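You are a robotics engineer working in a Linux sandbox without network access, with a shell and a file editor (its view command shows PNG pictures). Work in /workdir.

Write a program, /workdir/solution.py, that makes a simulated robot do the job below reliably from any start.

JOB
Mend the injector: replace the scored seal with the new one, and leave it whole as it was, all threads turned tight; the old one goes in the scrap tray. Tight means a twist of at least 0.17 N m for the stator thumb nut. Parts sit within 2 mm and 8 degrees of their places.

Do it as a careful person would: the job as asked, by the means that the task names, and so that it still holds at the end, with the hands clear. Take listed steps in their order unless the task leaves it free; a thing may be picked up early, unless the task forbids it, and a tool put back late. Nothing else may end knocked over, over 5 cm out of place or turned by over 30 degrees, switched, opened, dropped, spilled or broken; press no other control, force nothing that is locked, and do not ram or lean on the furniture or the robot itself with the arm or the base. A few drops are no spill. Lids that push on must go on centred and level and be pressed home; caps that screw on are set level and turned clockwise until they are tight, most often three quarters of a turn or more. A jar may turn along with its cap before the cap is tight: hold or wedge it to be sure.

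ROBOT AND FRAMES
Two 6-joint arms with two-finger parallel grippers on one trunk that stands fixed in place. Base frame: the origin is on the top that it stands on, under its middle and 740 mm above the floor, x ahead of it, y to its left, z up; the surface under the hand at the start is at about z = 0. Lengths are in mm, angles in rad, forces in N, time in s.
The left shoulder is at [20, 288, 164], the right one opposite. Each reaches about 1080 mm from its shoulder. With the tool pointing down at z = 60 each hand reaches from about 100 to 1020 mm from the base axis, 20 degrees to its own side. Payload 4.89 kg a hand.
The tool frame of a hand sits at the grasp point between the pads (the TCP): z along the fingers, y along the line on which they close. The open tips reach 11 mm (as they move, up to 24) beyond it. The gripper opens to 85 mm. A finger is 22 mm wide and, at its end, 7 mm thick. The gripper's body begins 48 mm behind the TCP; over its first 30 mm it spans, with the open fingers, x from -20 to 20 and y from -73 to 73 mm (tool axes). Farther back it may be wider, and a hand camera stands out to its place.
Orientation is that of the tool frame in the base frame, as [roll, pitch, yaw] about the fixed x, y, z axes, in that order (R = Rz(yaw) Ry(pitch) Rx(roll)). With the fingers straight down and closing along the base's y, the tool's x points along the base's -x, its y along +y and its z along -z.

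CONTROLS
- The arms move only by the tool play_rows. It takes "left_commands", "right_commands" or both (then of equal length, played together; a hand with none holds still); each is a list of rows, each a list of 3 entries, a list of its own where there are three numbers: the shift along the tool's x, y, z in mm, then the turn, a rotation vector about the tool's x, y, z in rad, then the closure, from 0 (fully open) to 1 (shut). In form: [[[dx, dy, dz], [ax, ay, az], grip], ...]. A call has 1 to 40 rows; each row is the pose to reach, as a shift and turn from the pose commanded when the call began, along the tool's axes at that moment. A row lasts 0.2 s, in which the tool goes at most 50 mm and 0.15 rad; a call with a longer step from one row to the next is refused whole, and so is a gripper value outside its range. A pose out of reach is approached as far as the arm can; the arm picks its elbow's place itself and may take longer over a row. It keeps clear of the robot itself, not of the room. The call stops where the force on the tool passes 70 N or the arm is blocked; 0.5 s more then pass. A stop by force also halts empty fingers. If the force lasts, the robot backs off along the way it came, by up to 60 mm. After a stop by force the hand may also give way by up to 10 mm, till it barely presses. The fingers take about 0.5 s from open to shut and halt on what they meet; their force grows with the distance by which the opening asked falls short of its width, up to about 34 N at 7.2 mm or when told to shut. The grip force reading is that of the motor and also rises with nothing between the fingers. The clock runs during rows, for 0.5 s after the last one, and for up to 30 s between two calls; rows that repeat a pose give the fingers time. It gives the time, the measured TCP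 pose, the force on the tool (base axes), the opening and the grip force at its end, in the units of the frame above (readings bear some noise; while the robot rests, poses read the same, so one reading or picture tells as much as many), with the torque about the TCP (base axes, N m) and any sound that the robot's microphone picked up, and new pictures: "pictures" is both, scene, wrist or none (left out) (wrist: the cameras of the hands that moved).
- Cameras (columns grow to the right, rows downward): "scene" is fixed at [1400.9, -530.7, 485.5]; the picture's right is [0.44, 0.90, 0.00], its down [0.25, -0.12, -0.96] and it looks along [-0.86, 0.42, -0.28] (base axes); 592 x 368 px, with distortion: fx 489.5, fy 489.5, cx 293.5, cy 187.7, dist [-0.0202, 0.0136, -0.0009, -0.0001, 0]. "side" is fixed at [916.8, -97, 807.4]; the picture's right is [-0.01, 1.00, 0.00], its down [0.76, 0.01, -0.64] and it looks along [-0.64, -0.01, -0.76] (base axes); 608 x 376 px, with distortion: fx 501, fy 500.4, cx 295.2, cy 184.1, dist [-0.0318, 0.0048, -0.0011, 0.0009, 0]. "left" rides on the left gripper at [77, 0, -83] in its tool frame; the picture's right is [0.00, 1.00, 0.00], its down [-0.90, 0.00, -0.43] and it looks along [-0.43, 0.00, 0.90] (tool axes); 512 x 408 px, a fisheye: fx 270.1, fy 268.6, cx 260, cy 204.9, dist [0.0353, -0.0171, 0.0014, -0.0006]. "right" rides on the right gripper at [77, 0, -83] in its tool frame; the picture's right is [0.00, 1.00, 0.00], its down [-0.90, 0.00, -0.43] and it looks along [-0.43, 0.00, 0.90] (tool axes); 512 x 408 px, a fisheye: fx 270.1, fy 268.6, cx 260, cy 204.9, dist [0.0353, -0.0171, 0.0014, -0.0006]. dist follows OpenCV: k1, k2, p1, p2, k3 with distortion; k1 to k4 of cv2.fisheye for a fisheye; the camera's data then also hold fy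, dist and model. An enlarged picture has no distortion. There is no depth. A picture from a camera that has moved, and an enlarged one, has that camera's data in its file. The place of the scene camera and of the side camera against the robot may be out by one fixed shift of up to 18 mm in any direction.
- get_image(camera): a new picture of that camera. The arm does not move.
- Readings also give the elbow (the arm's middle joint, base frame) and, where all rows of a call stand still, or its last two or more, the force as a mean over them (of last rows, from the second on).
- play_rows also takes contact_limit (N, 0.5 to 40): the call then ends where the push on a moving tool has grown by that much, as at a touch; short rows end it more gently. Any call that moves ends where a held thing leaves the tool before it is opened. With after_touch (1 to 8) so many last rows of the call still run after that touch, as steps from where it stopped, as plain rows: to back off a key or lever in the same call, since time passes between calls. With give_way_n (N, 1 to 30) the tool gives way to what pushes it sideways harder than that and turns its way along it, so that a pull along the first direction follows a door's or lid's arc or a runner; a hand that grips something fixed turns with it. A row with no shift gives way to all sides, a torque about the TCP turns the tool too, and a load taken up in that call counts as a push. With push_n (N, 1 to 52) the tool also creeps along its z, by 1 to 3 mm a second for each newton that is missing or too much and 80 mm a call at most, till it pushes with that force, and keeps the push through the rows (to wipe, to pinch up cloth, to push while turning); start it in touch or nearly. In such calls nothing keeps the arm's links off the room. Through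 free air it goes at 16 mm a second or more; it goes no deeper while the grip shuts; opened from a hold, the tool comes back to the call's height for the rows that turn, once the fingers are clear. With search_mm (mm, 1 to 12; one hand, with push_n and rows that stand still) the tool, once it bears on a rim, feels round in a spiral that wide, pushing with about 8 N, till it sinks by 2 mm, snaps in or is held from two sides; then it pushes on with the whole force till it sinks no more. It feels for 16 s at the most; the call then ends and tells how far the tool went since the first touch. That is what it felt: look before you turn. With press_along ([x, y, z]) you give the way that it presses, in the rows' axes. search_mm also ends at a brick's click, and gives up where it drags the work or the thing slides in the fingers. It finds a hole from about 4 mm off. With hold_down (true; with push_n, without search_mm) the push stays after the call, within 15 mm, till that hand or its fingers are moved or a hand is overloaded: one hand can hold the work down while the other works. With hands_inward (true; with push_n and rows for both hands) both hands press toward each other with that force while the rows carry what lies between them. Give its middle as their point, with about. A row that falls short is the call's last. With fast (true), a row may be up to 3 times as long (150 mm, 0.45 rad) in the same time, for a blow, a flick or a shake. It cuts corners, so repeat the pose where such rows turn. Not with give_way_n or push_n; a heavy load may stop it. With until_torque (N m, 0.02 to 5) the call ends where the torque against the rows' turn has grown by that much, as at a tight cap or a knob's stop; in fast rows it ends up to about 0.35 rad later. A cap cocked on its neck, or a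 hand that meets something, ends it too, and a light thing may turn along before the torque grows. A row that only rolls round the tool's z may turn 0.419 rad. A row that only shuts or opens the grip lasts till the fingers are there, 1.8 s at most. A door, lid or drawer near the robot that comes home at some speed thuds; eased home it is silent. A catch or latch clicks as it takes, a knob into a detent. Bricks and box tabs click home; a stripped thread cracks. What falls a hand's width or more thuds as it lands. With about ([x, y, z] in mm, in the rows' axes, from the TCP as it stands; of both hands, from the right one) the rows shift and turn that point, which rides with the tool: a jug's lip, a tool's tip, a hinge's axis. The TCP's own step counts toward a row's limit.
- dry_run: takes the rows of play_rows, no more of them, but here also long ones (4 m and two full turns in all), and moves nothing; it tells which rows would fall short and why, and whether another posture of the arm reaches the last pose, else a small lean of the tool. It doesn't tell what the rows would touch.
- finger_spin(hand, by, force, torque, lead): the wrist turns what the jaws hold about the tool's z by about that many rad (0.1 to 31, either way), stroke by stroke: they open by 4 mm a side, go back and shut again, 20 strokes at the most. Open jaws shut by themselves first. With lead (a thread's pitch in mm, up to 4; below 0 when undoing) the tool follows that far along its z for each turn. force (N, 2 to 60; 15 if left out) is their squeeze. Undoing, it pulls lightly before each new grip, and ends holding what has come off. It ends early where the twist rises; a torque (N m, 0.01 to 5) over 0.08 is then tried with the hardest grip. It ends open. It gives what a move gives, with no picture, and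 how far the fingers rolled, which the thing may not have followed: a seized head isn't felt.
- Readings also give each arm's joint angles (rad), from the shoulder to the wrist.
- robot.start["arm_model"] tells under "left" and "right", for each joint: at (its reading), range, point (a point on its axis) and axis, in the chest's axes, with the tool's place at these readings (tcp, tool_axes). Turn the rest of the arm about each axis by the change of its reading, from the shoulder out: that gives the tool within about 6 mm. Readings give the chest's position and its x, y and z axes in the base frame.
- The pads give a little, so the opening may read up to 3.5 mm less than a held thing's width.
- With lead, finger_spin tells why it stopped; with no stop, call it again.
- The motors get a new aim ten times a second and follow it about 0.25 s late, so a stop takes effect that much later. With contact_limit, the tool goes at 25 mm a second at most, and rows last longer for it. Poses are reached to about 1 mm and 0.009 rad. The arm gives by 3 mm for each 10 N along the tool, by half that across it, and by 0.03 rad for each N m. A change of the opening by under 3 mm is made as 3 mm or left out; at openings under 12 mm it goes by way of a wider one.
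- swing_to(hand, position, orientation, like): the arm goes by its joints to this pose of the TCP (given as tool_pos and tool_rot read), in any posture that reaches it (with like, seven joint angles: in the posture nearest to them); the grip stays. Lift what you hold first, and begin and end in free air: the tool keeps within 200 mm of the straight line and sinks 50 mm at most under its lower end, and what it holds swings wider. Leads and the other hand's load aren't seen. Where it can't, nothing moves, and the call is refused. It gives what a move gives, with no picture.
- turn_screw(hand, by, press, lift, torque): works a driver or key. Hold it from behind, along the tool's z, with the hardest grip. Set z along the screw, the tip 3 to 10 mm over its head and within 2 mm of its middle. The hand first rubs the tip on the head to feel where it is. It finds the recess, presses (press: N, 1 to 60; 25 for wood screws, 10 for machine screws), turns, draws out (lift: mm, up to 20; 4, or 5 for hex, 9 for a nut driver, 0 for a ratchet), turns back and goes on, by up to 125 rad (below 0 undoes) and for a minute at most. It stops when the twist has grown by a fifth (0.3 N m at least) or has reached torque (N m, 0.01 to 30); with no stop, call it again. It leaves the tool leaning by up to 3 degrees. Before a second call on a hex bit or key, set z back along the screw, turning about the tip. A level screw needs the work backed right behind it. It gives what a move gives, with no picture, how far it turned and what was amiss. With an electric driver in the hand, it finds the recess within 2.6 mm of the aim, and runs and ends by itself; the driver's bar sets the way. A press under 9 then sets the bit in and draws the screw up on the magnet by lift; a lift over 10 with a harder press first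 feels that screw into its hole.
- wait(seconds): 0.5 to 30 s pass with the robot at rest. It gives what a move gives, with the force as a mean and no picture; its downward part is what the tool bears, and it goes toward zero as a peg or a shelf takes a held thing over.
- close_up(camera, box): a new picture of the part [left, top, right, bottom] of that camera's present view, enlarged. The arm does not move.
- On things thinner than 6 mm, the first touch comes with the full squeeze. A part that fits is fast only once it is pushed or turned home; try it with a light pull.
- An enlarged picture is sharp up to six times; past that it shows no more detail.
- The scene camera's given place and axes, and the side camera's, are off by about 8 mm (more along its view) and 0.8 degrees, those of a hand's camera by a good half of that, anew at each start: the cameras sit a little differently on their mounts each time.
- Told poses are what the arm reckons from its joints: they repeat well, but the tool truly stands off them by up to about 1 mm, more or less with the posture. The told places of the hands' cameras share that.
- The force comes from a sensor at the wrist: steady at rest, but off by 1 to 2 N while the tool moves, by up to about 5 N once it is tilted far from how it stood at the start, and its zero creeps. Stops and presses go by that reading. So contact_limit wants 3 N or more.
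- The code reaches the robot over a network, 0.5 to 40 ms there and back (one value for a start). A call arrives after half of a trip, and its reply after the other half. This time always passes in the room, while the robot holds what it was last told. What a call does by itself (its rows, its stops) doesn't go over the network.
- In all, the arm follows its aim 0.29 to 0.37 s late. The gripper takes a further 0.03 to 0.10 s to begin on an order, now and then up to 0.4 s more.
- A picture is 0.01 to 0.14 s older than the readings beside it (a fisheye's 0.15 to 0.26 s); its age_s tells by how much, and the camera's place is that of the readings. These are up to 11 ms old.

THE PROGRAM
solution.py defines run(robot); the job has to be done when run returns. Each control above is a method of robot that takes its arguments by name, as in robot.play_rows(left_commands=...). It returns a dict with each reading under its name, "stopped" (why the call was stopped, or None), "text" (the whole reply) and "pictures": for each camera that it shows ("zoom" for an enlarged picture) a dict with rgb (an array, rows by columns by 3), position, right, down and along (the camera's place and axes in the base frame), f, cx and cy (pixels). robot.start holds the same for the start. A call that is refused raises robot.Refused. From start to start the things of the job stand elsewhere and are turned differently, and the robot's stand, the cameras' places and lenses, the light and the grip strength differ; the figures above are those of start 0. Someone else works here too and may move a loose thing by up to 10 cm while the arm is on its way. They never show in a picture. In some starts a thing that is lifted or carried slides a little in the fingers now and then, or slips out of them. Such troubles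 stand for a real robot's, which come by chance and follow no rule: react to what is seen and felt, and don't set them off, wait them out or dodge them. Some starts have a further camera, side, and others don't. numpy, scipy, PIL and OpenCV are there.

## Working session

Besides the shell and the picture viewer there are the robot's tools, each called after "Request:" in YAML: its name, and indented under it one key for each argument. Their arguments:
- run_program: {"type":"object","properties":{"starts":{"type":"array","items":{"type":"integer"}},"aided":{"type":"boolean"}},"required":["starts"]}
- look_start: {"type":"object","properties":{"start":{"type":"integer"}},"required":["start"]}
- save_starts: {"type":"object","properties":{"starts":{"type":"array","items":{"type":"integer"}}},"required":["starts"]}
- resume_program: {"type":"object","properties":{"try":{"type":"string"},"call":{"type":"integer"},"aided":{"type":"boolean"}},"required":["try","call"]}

Start 0 reads:
clock: 0.0
left_tool_pos: [659.2, 99.7, 295.2]
left_tool_rot: [-3.14, 0.002, -3.14]
left_ft_force: [-0.2, 0.1, -0.1]
left_wrist_torque: [0.0, -0.04, 0.0]
left_grip_width: 85.1
left_grip_force: 0.1
left_joint angles: [0.293, 0.421, 0.0, 1.187, 1.611, 1.569, 0.295]
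left_elbow: [224.0, 363.0, 551.9]
right_tool_pos: [451.3, -333.2, 361.0]
right_tool_rot: [-3.14, 0.002, -3.14]
right_ft_force: [0.1, 0.1, 0.0]
right_wrist_torque: [-0.02, 0.01, 0.0]
right_grip_width: 85.1
right_grip_force: 0.1
right_joint angles: [-0.122, -0.271, 0.0, 1.768, 1.497, 1.571, -0.124]
right_elbow: [-52.0, -399.0, 573.9]
chest position: [0.0, -0.0, 164.1]
chest axes: [[1.0, 0.0002, 0.0], [-0.0002, 1.0, 0.0], [0.0, 0.0, 1.0]]
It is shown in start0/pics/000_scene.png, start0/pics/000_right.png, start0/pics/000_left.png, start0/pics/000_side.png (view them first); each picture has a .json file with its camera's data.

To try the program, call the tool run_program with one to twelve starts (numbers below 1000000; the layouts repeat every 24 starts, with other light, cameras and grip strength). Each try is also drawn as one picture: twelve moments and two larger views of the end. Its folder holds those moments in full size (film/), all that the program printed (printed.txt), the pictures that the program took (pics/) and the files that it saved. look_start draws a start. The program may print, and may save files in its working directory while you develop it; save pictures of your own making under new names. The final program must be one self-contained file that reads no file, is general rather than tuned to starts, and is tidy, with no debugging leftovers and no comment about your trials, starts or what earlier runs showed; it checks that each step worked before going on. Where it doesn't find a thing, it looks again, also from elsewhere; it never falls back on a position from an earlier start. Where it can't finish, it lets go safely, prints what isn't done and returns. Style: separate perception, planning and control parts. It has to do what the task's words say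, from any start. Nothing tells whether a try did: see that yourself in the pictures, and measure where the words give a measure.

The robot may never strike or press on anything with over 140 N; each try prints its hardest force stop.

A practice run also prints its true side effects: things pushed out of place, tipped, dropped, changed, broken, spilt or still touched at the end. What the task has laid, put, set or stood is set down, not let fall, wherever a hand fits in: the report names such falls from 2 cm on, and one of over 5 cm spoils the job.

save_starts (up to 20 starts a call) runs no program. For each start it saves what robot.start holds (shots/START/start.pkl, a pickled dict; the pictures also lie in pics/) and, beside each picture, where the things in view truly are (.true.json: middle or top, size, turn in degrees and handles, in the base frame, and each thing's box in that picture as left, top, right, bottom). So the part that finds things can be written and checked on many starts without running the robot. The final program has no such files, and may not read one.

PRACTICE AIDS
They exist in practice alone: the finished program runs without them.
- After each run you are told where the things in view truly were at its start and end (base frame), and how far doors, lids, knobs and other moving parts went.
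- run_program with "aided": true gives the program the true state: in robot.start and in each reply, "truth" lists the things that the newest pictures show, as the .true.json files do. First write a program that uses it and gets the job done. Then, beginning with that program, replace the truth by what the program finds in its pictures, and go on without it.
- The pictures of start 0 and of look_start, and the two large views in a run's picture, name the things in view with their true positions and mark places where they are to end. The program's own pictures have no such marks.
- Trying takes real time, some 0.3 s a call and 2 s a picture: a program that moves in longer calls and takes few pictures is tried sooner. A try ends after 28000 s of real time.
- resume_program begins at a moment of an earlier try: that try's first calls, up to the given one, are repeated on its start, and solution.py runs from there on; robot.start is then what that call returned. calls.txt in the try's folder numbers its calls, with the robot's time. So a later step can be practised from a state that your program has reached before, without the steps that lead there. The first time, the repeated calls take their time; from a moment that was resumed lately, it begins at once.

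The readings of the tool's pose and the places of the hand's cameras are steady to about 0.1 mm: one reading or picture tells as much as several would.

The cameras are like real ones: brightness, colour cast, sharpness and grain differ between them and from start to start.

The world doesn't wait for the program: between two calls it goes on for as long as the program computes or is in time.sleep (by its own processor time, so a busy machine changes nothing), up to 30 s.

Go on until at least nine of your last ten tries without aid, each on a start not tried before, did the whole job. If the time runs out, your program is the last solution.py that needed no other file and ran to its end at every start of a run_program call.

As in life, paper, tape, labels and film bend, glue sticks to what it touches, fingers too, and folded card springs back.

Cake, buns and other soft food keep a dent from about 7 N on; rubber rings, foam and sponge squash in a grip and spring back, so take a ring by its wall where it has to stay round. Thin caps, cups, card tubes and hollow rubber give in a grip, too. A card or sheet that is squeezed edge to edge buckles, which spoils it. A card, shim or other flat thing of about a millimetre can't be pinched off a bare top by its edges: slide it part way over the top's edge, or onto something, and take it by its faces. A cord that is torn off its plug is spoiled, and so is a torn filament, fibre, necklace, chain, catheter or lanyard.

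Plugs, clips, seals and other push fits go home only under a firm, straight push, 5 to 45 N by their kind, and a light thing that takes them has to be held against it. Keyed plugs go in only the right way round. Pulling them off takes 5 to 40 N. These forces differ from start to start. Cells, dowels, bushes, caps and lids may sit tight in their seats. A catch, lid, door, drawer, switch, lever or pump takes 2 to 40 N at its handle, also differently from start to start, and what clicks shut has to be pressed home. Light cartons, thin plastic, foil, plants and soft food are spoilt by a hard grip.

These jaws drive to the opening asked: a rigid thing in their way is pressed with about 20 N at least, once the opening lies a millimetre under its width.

```bash
cd /workdir; ls -laR . | head -50; cat start0/pics/*.json; nproc; python3 -c "import cv2, scipy, numpy; print(cv2.__version__, scipy.__version__, numpy.__version__)"
```

```text
.:
total 16
drwxr-xr-x  4 agent agent 4096 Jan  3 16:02 .
drwxr-xr-x 22 root  root  4096 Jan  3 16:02 ..
drwxr-xr-x  2 agent agent 4096 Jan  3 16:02 pics
drwxr-xr-x  3 agent agent 4096 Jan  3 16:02 start0

./pics:
total 8
drwxr-xr-x 2 agent agent 4096 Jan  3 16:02 .
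drwxr-xr-x 4 agent agent 4096 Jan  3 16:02 ..

./start0:
total 12
drwxr-xr-x 3 agent agent 4096 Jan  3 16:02 .
drwxr-xr-x 4 agent agent 4096 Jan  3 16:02 ..
drwxr-xr-x 2 agent agent 4096 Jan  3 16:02 pics

./start0/pics:
total 1280
drwxr-xr-x 2 agent agent   4096 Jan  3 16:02 .
drwxr-xr-x 3 agent agent   4096 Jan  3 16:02 ..
-rw-r--r-- 1 agent agent    269 Jan  1  1970 000_left.json
-rw-r--r-- 1 agent agent 287635 Jan  1  1970 000_left.png
-rw-r--r-- 1 agent agent    271 Jan  1  1970 000_right.json
-rw-r--r-- 1 agent agent 323583 Jan  1  1970 000_right.png
-rw-r--r-- 1 agent agent    276 Jan  1  1970 000_scene.json
-rw-r--r-- 1 agent agent 296723 Jan  1  1970 000_scene.png
-rw-r--r-- 1 agent agent    273 Jan  1  1970 000_side.json
-rw-r--r-- 1 agent agent 368790 Jan  1  1970 000_side.png
{"position": [582.3, 100.1, 377.7], "right": [-0.0042, 1.0, -0.0017], "down": [0.9014, 0.0046, 0.4331], "along": [0.4331, 0.0002, -0.9014], "f": 270.1, "cx": 260.0, "cy": 204.9, "fy": 268.6, "dist": [0.0353, -0.0171, 0.0014, -0.0006], "model": "fisheye", "age_s": 0.21}{"position": [373.7, -332.2, 443.9], "right": [-0.0031, 1.0, -0.0008], "down": [0.9015, 0.0032, 0.4327], "along": [0.4327, 0.0006, -0.9015], "f": 270.1, "cx": 260.0, "cy": 204.9, "fy": 268.6, "dist": [0.0353, -0.0171, 0.0014, -0.0006], "model": "fisheye", "age_s": 0.218}{"position": [1400.9, -530.7, 485.5], "right": [0.4368, 0.8995, 0.0], "down": [0.2479, -0.1204, -0.9613], "along": [-0.8647, 0.4199, -0.2756], "f": 489.5, "cx": 293.5, "cy": 187.7, "fy": 489.5, "dist": [-0.0202, 0.0136, -0.0009, -0.0001, 0], "model": "radial", "age_s": 0.024}{"position": [916.8, -97.0, 807.4], "right": [-0.0146, 0.9999, 0.0], "down": [0.7646, 0.0112, -0.6444], "along": [-0.6443, -0.0094, -0.7647], "f": 501.0, "cx": 295.2, "cy": 184.1, "fy":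 500.4, "dist": [-0.0318, 0.0048, -0.0011, 0.0009, 0], "model": "radial", "age_s": 0.02}2
4.12.0 1.16.1 2.3.5
```

View /workdir/start0/pics/000_scene.png

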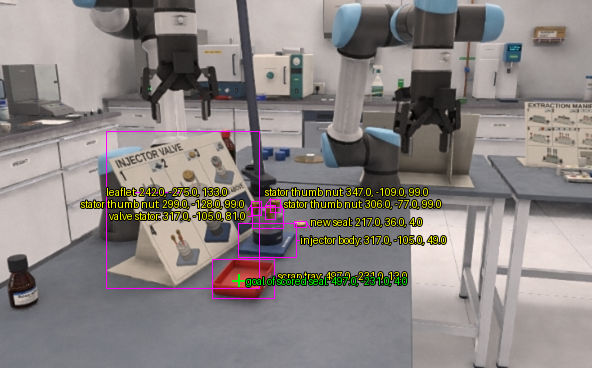

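View /workdir/start0/pics/000_side.png

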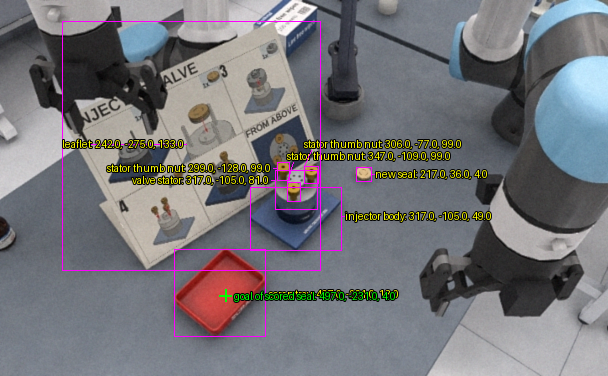

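View /workdir/start0/pics/000_left.png

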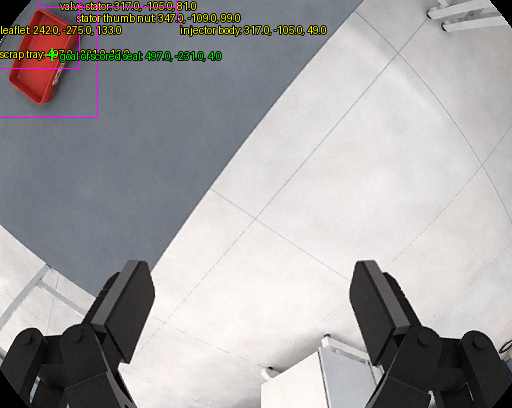

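View /workdir/start0/pics/000_right.png

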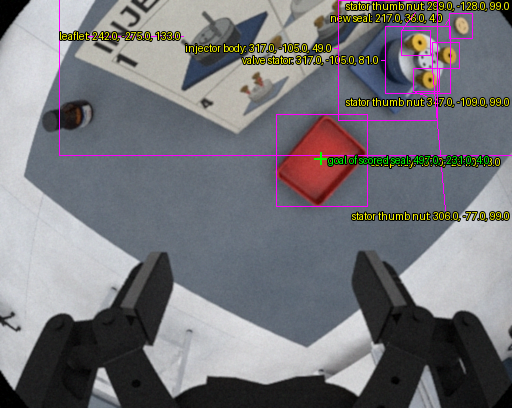

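Request:
save_starts:
  starts: [0,1,2,3,4,5,6,7,8,9,10,11,12,13,14,15,16,17,18,19]

```text
shots/0: start.pkl, pics/000_scene.true.json, pics/000_right.true.json, pics/000_left.true.json, pics/000_side.true.json
shots/1: start.pkl, pics/000_scene.true.json, pics/000_right.true.json, pics/000_left.true.json, pics/000_side.true.json
shots/2: start.pkl, pics/000_scene.true.json, pics/000_right.true.json, pics/000_left.true.json, pics/000_side.true.json
shots/3: start.pkl, pics/000_scene.true.json, pics/000_right.true.json, pics/000_left.true.json, pics/000_side.true.json
shots/4: start.pkl, pics/000_scene.true.json, pics/000_right.true.json, pics/000_left.true.json, pics/000_side.true.json
shots/5: start.pkl, pics/000_scene.true.json, pics/000_right.true.json, pics/000_left.true.json, pics/000_side.true.json
shots/6: start.pkl, pics/000_scene.true.json, pics/000_right.true.json, pics/000_left.true.json, pics/000_side.true.json
shots/7: start.pkl, pics/000_scene.true.json, pics/000_right.true.json, pics/000_left.true.json, pics/000_side.true.json
shots/8: start.pkl, pics/000_scene.true.json, pics/000_right.true.json, pics/000_left.true.json, pics/000_side.true.json
shots/9: start.pkl, pics/000_scene.true.json, pics/000_right.true.json, pics/000_left.true.json, pics/000_side.true.json
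shots/10: start.pkl, pics/000_scene.true.json, pics/000_right.true.json, pics/000_left.true.json, pics/000_side.true.json
shots/11: start.pkl, pics/000_scene.true.json, pics/000_right.true.json, pics/000_left.true.json, pics/000_side.true.json
shots/12: start.pkl, pics/000_scene.true.json, pics/000_right.true.json, pics/000_left.true.json, pics/000_side.true.json
shots/13: start.pkl, pics/000_scene.true.json, pics/000_right.true.json, pics/000_left.true.json, pics/000_side.true.json
shots/14: start.pkl, pics/000_scene.true.json, pics/000_right.true.json, pics/000_left.true.json, pics/000_side.true.json
shots/15: start.pkl, pics/000_scene.true.json, pics/000_right.true.json, pics/000_left.true.json, pics/000_side.true.json
shots/16: start.pkl, pics/000_scene.true.json, pics/000_right.true.json, pics/000_left.true.json, pics/000_side.true.json
shots/17: start.pkl, pics/000_scene.true.json, pics/000_right.true.json, pics/000_left.true.json, pics/000_side.true.json
shots/18: start.pkl, pics/000_scene.true.json, pics/000_right.true.json, pics/000_left.true.json, pics/000_side.true.json
shots/19: start.pkl, pics/000_scene.true.json, pics/000_right.true.json, pics/000_left.true.json, pics/000_side.true.json
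```

Request:
save_starts:
  starts: [20,21,22,23]

```text
shots/20: start.pkl, pics/000_scene.true.json, pics/000_right.true.json, pics/000_left.true.json, pics/000_side.true.json
shots/21: start.pkl, pics/000_scene.true.json, pics/000_right.true.json, pics/000_left.true.json, pics/000_side.true.json
shots/22: start.pkl, pics/000_scene.true.json, pics/000_right.true.json, pics/000_left.true.json, pics/000_side.true.json
shots/23: start.pkl, pics/000_scene.true.json, pics/000_right.true.json, pics/000_left.true.json, pics/000_side.true.json
```

```bash
cd /workdir; ls shots/0 shots/0/pics; cat shots/0/pics/000_side.true.json; echo; cat shots/0/pics/000_right.true.json; python3 -c "
import pickle
s=pickle.load(open('shots/0/start.pkl','rb'))
for k,v in s.items():
    if k=='pictures':
        for c,p in v.items(): print(c,{a:(b if a!='rgb' else b.shape) for a,b in p.items()})
    else: print(k,':',v)
"
```

```text
shots/0:
pics
start.pkl

shots/0/pics:
000_left.json
000_left.png
000_left.true.json
000_right.json
000_right.png
000_right.true.json
000_scene.json
000_scene.png
000_scene.true.json
000_side.json
000_side.png
000_side.true.json
{"time_s": 0.0, "things": [{"name": "new seal", "centre": [217.0, 36.0, 4.0], "size": [32.0, 32.0, 9.0], "yaw": 21.0, "tilt": 0, "foot_top_z": [0.0, 9.0], "box": [356, 167, 371, 181]}, {"name": "valve stator", "centre": [317.0, -105.0, 81.0], "size": [78.0, 78.0, 38.0], "yaw": 142.0, "tilt": 0, "foot_top_z": [62.0, 100.0], "box": [275, 170, 317, 209]}, {"name": "stator thumb nut", "centre": [299.0, -128.0, 99.0], "size": [24.0, 24.0, 30.0], "yaw": 142.0, "tilt": 0, "foot_top_z": [84.0, 114.0], "box": [277, 162, 289, 180]}, {"name": "stator thumb nut", "centre": [347.0, -109.0, 99.0], "size": [24.0, 24.0, 30.0], "yaw": 142.0, "tilt": 0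, "foot_top_z": [84.0, 114.0], "box": [287, 182, 300, 201]}, {"name": "stator thumb nut", "centre": [306.0, -77.0, 99.0], "size": [24.0, 24.0, 30.0], "yaw": 142.0, "tilt": 0, "foot_top_z": [84.0, 114.0], "box": [304, 166, 318, 183]}, {"name": "scrap", "top": [497.0, -231.0, 4.0], "size": [124.0, 94.0], "yaw": 142.0}, {"name": "leaflet", "centre": [242.0, -275.0, 133.0], "size": [420.0, 193.0, 265.0], "yaw": 131.0, "tilt": 0, "foot_top_z": [0.0, 265.0], "box": [62, 21, 320, 270]}, {"name": "scrap tray", "centre": [497.0, -231.0, 13.0], "size": [130.0, 100.0, 26.0], "yaw": 142.0, "tilt": 0, "foot_top_z": [0.0, 26.0], "box": [174, 249, 265, 336]}, {"name": "injector body", "centre": [317.0, -105.0, 49.0], "size": [144.0, 116.0, 98.0], "yaw": 142.0, "tilt": 0, "foot_top_z": [0.0, 98.0], "box": [250, 187, 341, 250]}]}
{"time_s": 0.0, "things": [{"name": "new seal", "centre": [217.0, 36.0, 4.0], "size": [32.0, 32.0, 9.0], "yaw": 21.0, "tilt": 0, "foot_top_z": [0.0, 9.0], "box": [449, 13, 472, 38]}, {"name": "valve stator", "centre": [317.0, -105.0, 81.0], "size": [78.0, 78.0, 38.0], "yaw": 142.0, "tilt": 0, "foot_top_z": [62.0, 100.0], "box": [385, 26, 450, 93]}, {"name": "stator thumb nut", "centre": [299.0, -128.0, 99.0], "size": [24.0, 24.0, 30.0], "yaw": 142.0, "tilt": 0, "foot_top_z": [84.0, 114.0], "box": [401, 30, 430, 55]}, {"name": "stator thumb nut", "centre": [347.0, -109.0, 99.0], "size": [24.0, 24.0, 30.0], "yaw": 142.0, "tilt": 0, "foot_top_z": [84.0, 114.0], "box": [413, 68, 439, 91]}, {"name": "stator thumb nut", "centre": [306.0, -77.0, 99.0], "size": [24.0, 24.0, 30.0], "yaw": 142.0, "tilt": 0, "foot_top_z": [84.0, 114.0], "box": [432, 42, 459, 68]}, {"name": "scrap", "top": [497.0, -231.0, 4.0], "size": [124.0, 94.0], "yaw": 142.0}, {"name": "leaflet", "centre":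 [242.0, -275.0, 133.0], "size": [420.0, 193.0, 265.0], "yaw": 131.0, "tilt": 0, "foot_top_z": [0.0, 265.0], "box": [59, -88, 516, 155]}, {"name": "scrap tray", "centre": [497.0, -231.0, 13.0], "size": [130.0, 100.0, 26.0], "yaw": 142.0, "tilt": 0, "foot_top_z": [0.0, 26.0], "box": [276, 114, 367, 206]}, {"name": "injector body", "centre": [317.0, -105.0, 49.0], "size": [144.0, 116.0, 98.0], "yaw": 142.0, "tilt": 0, "foot_top_z": [0.0, 98.0], "box": [338, 0, 437, 120]}]}stopped : None
text : clock: 0.0
left_tool_pos: [659.2, 99.7, 295.2]
left_tool_rot: [-3.14, 0.002, -3.14]
left_ft_force: [-0.2, 0.1, -0.1]
left_wrist_torque: [0.0, -0.04, 0.0]
left_grip_width: 85.1
left_grip_force: 0.1
left_joint angles: [0.293, 0.421, 0.0, 1.187, 1.611, 1.569, 0.295]
left_elbow: [224.0, 363.0, 551.9]
right_tool_pos: [451.3, -333.2, 361.0]
right_tool_rot: [-3.14, 0.002, -3.14]
right_ft_force: [0.1, 0.1, 0.0]
right_wrist_torque: [-0.02, 0.01, 0.0]
right_grip_width: 85.1
right_grip_force: 0.1
right_joint angles: [-0.122, -0.271, 0.0, 1.768, 1.497, 1.571, -0.124]
right_elbow: [-52.0, -399.0, 573.9]
chest position: [0.0, -0.0, 164.1]
chest axes: [[1.0, 0.0002, 0.0], [-0.0002, 1.0, 0.0], [0.0, 0.0, 1.0]]
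clock : 0.0
left_tool_pos : [659.2, 99.7, 295.2]
left_tool_rot : [-3.14, 0.002, -3.14]
left_ft_force : [-0.2, 0.1, -0.1]
left_wrist_torque : [0.0, -0.04, 0.0]
left_grip_width : 85.1
left_grip_force : 0.1
left_joint angles : [0.293, 0.421, 0.0, 1.187, 1.611, 1.569, 0.295]
left_elbow : [224.0, 363.0, 551.9]
right_tool_pos : [451.3, -333.2, 361.0]
right_tool_rot : [-3.14, 0.002, -3.14]
right_ft_force : [0.1, 0.1, 0.0]
right_wrist_torque : [-0.02, 0.01, 0.0]
right_grip_width : 85.1
right_grip_force : 0.1
right_joint angles : [-0.122, -0.271, 0.0, 1.768, 1.497, 1.571, -0.124]
right_elbow : [-52.0, -399.0, 573.9]
chest position : [0.0, -0.0, 164.1]
chest axes : [[1.0, 0.0002, 0.0], [-0.0002, 1.0, 0.0], [0.0, 0.0, 1.0]]
scene {'position': array([1400.9, -530.7,  485.5]), 'right': array([0.4368, 0.8995, 0.    ]), 'down': array([ 0.2479, -0.1204, -0.9613]), 'along': array([-0.8647,  0.4199, -0.2756]), 'f': 489.5, 'cx': 293.5, 'cy': 187.7, 'fy': 489.5, 'dist': array([-0.0202,  0.0136, -0.0009, -0.0001,  0.    ]), 'model': 'radial', 'age_s': 0.024, 'rgb': (368, 592, 3)}
right {'position': array([ 373.7, -332.2,  443.9]), 'right': array([-3.1e-03,  1.0e+00, -8.0e-04]), 'down': array([0.9015, 0.0032, 0.4327]), 'along': array([ 4.327e-01,  6.000e-04, -9.015e-01]), 'f': 270.1, 'cx': 260.0, 'cy': 204.9, 'fy': 268.6, 'dist': array([ 0.0353, -0.0171,  0.0014, -0.0006]), 'model': 'fisheye', 'age_s': 0.218, 'rgb': (408, 512, 3)}
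left {'position': array([582.3, 100.1, 377.7]), 'right': array([-0.0042,  1.    , -0.0017]), 'down': array([0.9014, 0.0046, 0.4331]), 'along': array([ 4.331e-01,  2.000e-04, -9.014e-01]), 'f': 270.1, 'cx': 260.0, 'cy': 204.9, 'fy': 268.6, 'dist': array([ 0.0353, -0.0171,  0.0014, -0.0006]), 'model': 'fisheye', 'age_s': 0.21, 'rgb': (408, 512, 3)}
side {'position': array([916.8, -97. , 807.4]), 'right': array([-0.0146,  0.9999,  0.    ]), 'down': array([ 0.7646,  0.0112, -0.6444]), 'along': array([-0.6443, -0.0094, -0.7647]), 'f': 501.0, 'cx': 295.2, 'cy': 184.1, 'fy': 500.4, 'dist': array([-0.0318,  0.0048, -0.0011,  0.0009,  0.    ]), 'model': 'radial', 'age_s': 0.02, 'rgb': (376, 608, 3)}
arm_model : {'left': {'at': [0.29252, 0.4215, 0.00017, 1.18735, 1.61146, 1.56975, 0.29479], 'range': [[-2.96706, 2.96706], [-1.65806, 1.95477], [0.0, 0.0], [0.03491, 2.86234], [-1.15192, 4.76475], [-2.96706, 2.96706], [-3.05433, 3.05433]], 'point': [[60.0, 420.0, 0.0], [20.2, 287.9, 0.0], [20.2, 287.9, 0.0], [224.5, 363.2, 387.8], [599.5, 250.2, 373.0], [562.9, 128.6, 373.0], [658.9, 99.6, 273.3]], 'axis': [[0.0, 0.0, -1.0], [0.2884, 0.9575, 0.0], [0.0, 0.0, 0.0], [0.2884, 0.9575, 0.0], [-0.2884, -0.9575, 0.0], [0.9575, -0.2884, 0.0027], [-0.0023, 0.0018, 1.0]], 'slides': [False, False, False, False, False, False, False], 'tcp': [659.2, 99.3, 131.2], 'tool_axes': [[-1.0, -0.0022, -0.0023], [-0.0022, 1.0, -0.0018], [0.0023, -0.0018, -1.0]]}, 'right': {'at': [-0.12287, -0.27122, 0.0, 1.76732, 1.49784, 1.57149, -0.12427], 'range': [[-2.96706, 2.96706], [-1.65806, 1.95477], [0.0, 0.0], [0.03491, 2.86234], [-1.15192, 4.76475], [-2.96706, 2.96706], [-3.05433, 3.05433]], 'point': [[60.0, -420.0, 0.0], [76.9, -283.0, 0.0], [76.9, -283.0, 0.0], [-52.1, -399.1, 409.5], [335.8, -447.0, 438.7], [351.4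, -321.0, 438.7], [450.8, -333.3, 338.9]], 'axis': [[0.0, 0.0, 1.0], [0.1225, 0.9925, 0.0], [0.0, 0.0, 0.0], [0.1225, 0.9925, 0.0], [-0.1225, -0.9925, 0.0], [-0.9925, 0.1225, -0.0017], [0.0016, -0.0009, -1.0]], 'slides': [False, False, False, False, False, False, False], 'tcp': [451.0, -333.4, 196.9], 'tool_axes': [[-1.0, -0.0015, -0.0016], [-0.0015, 1.0, -0.0009], [0.0016, -0.0009, -1.0]]}}
```

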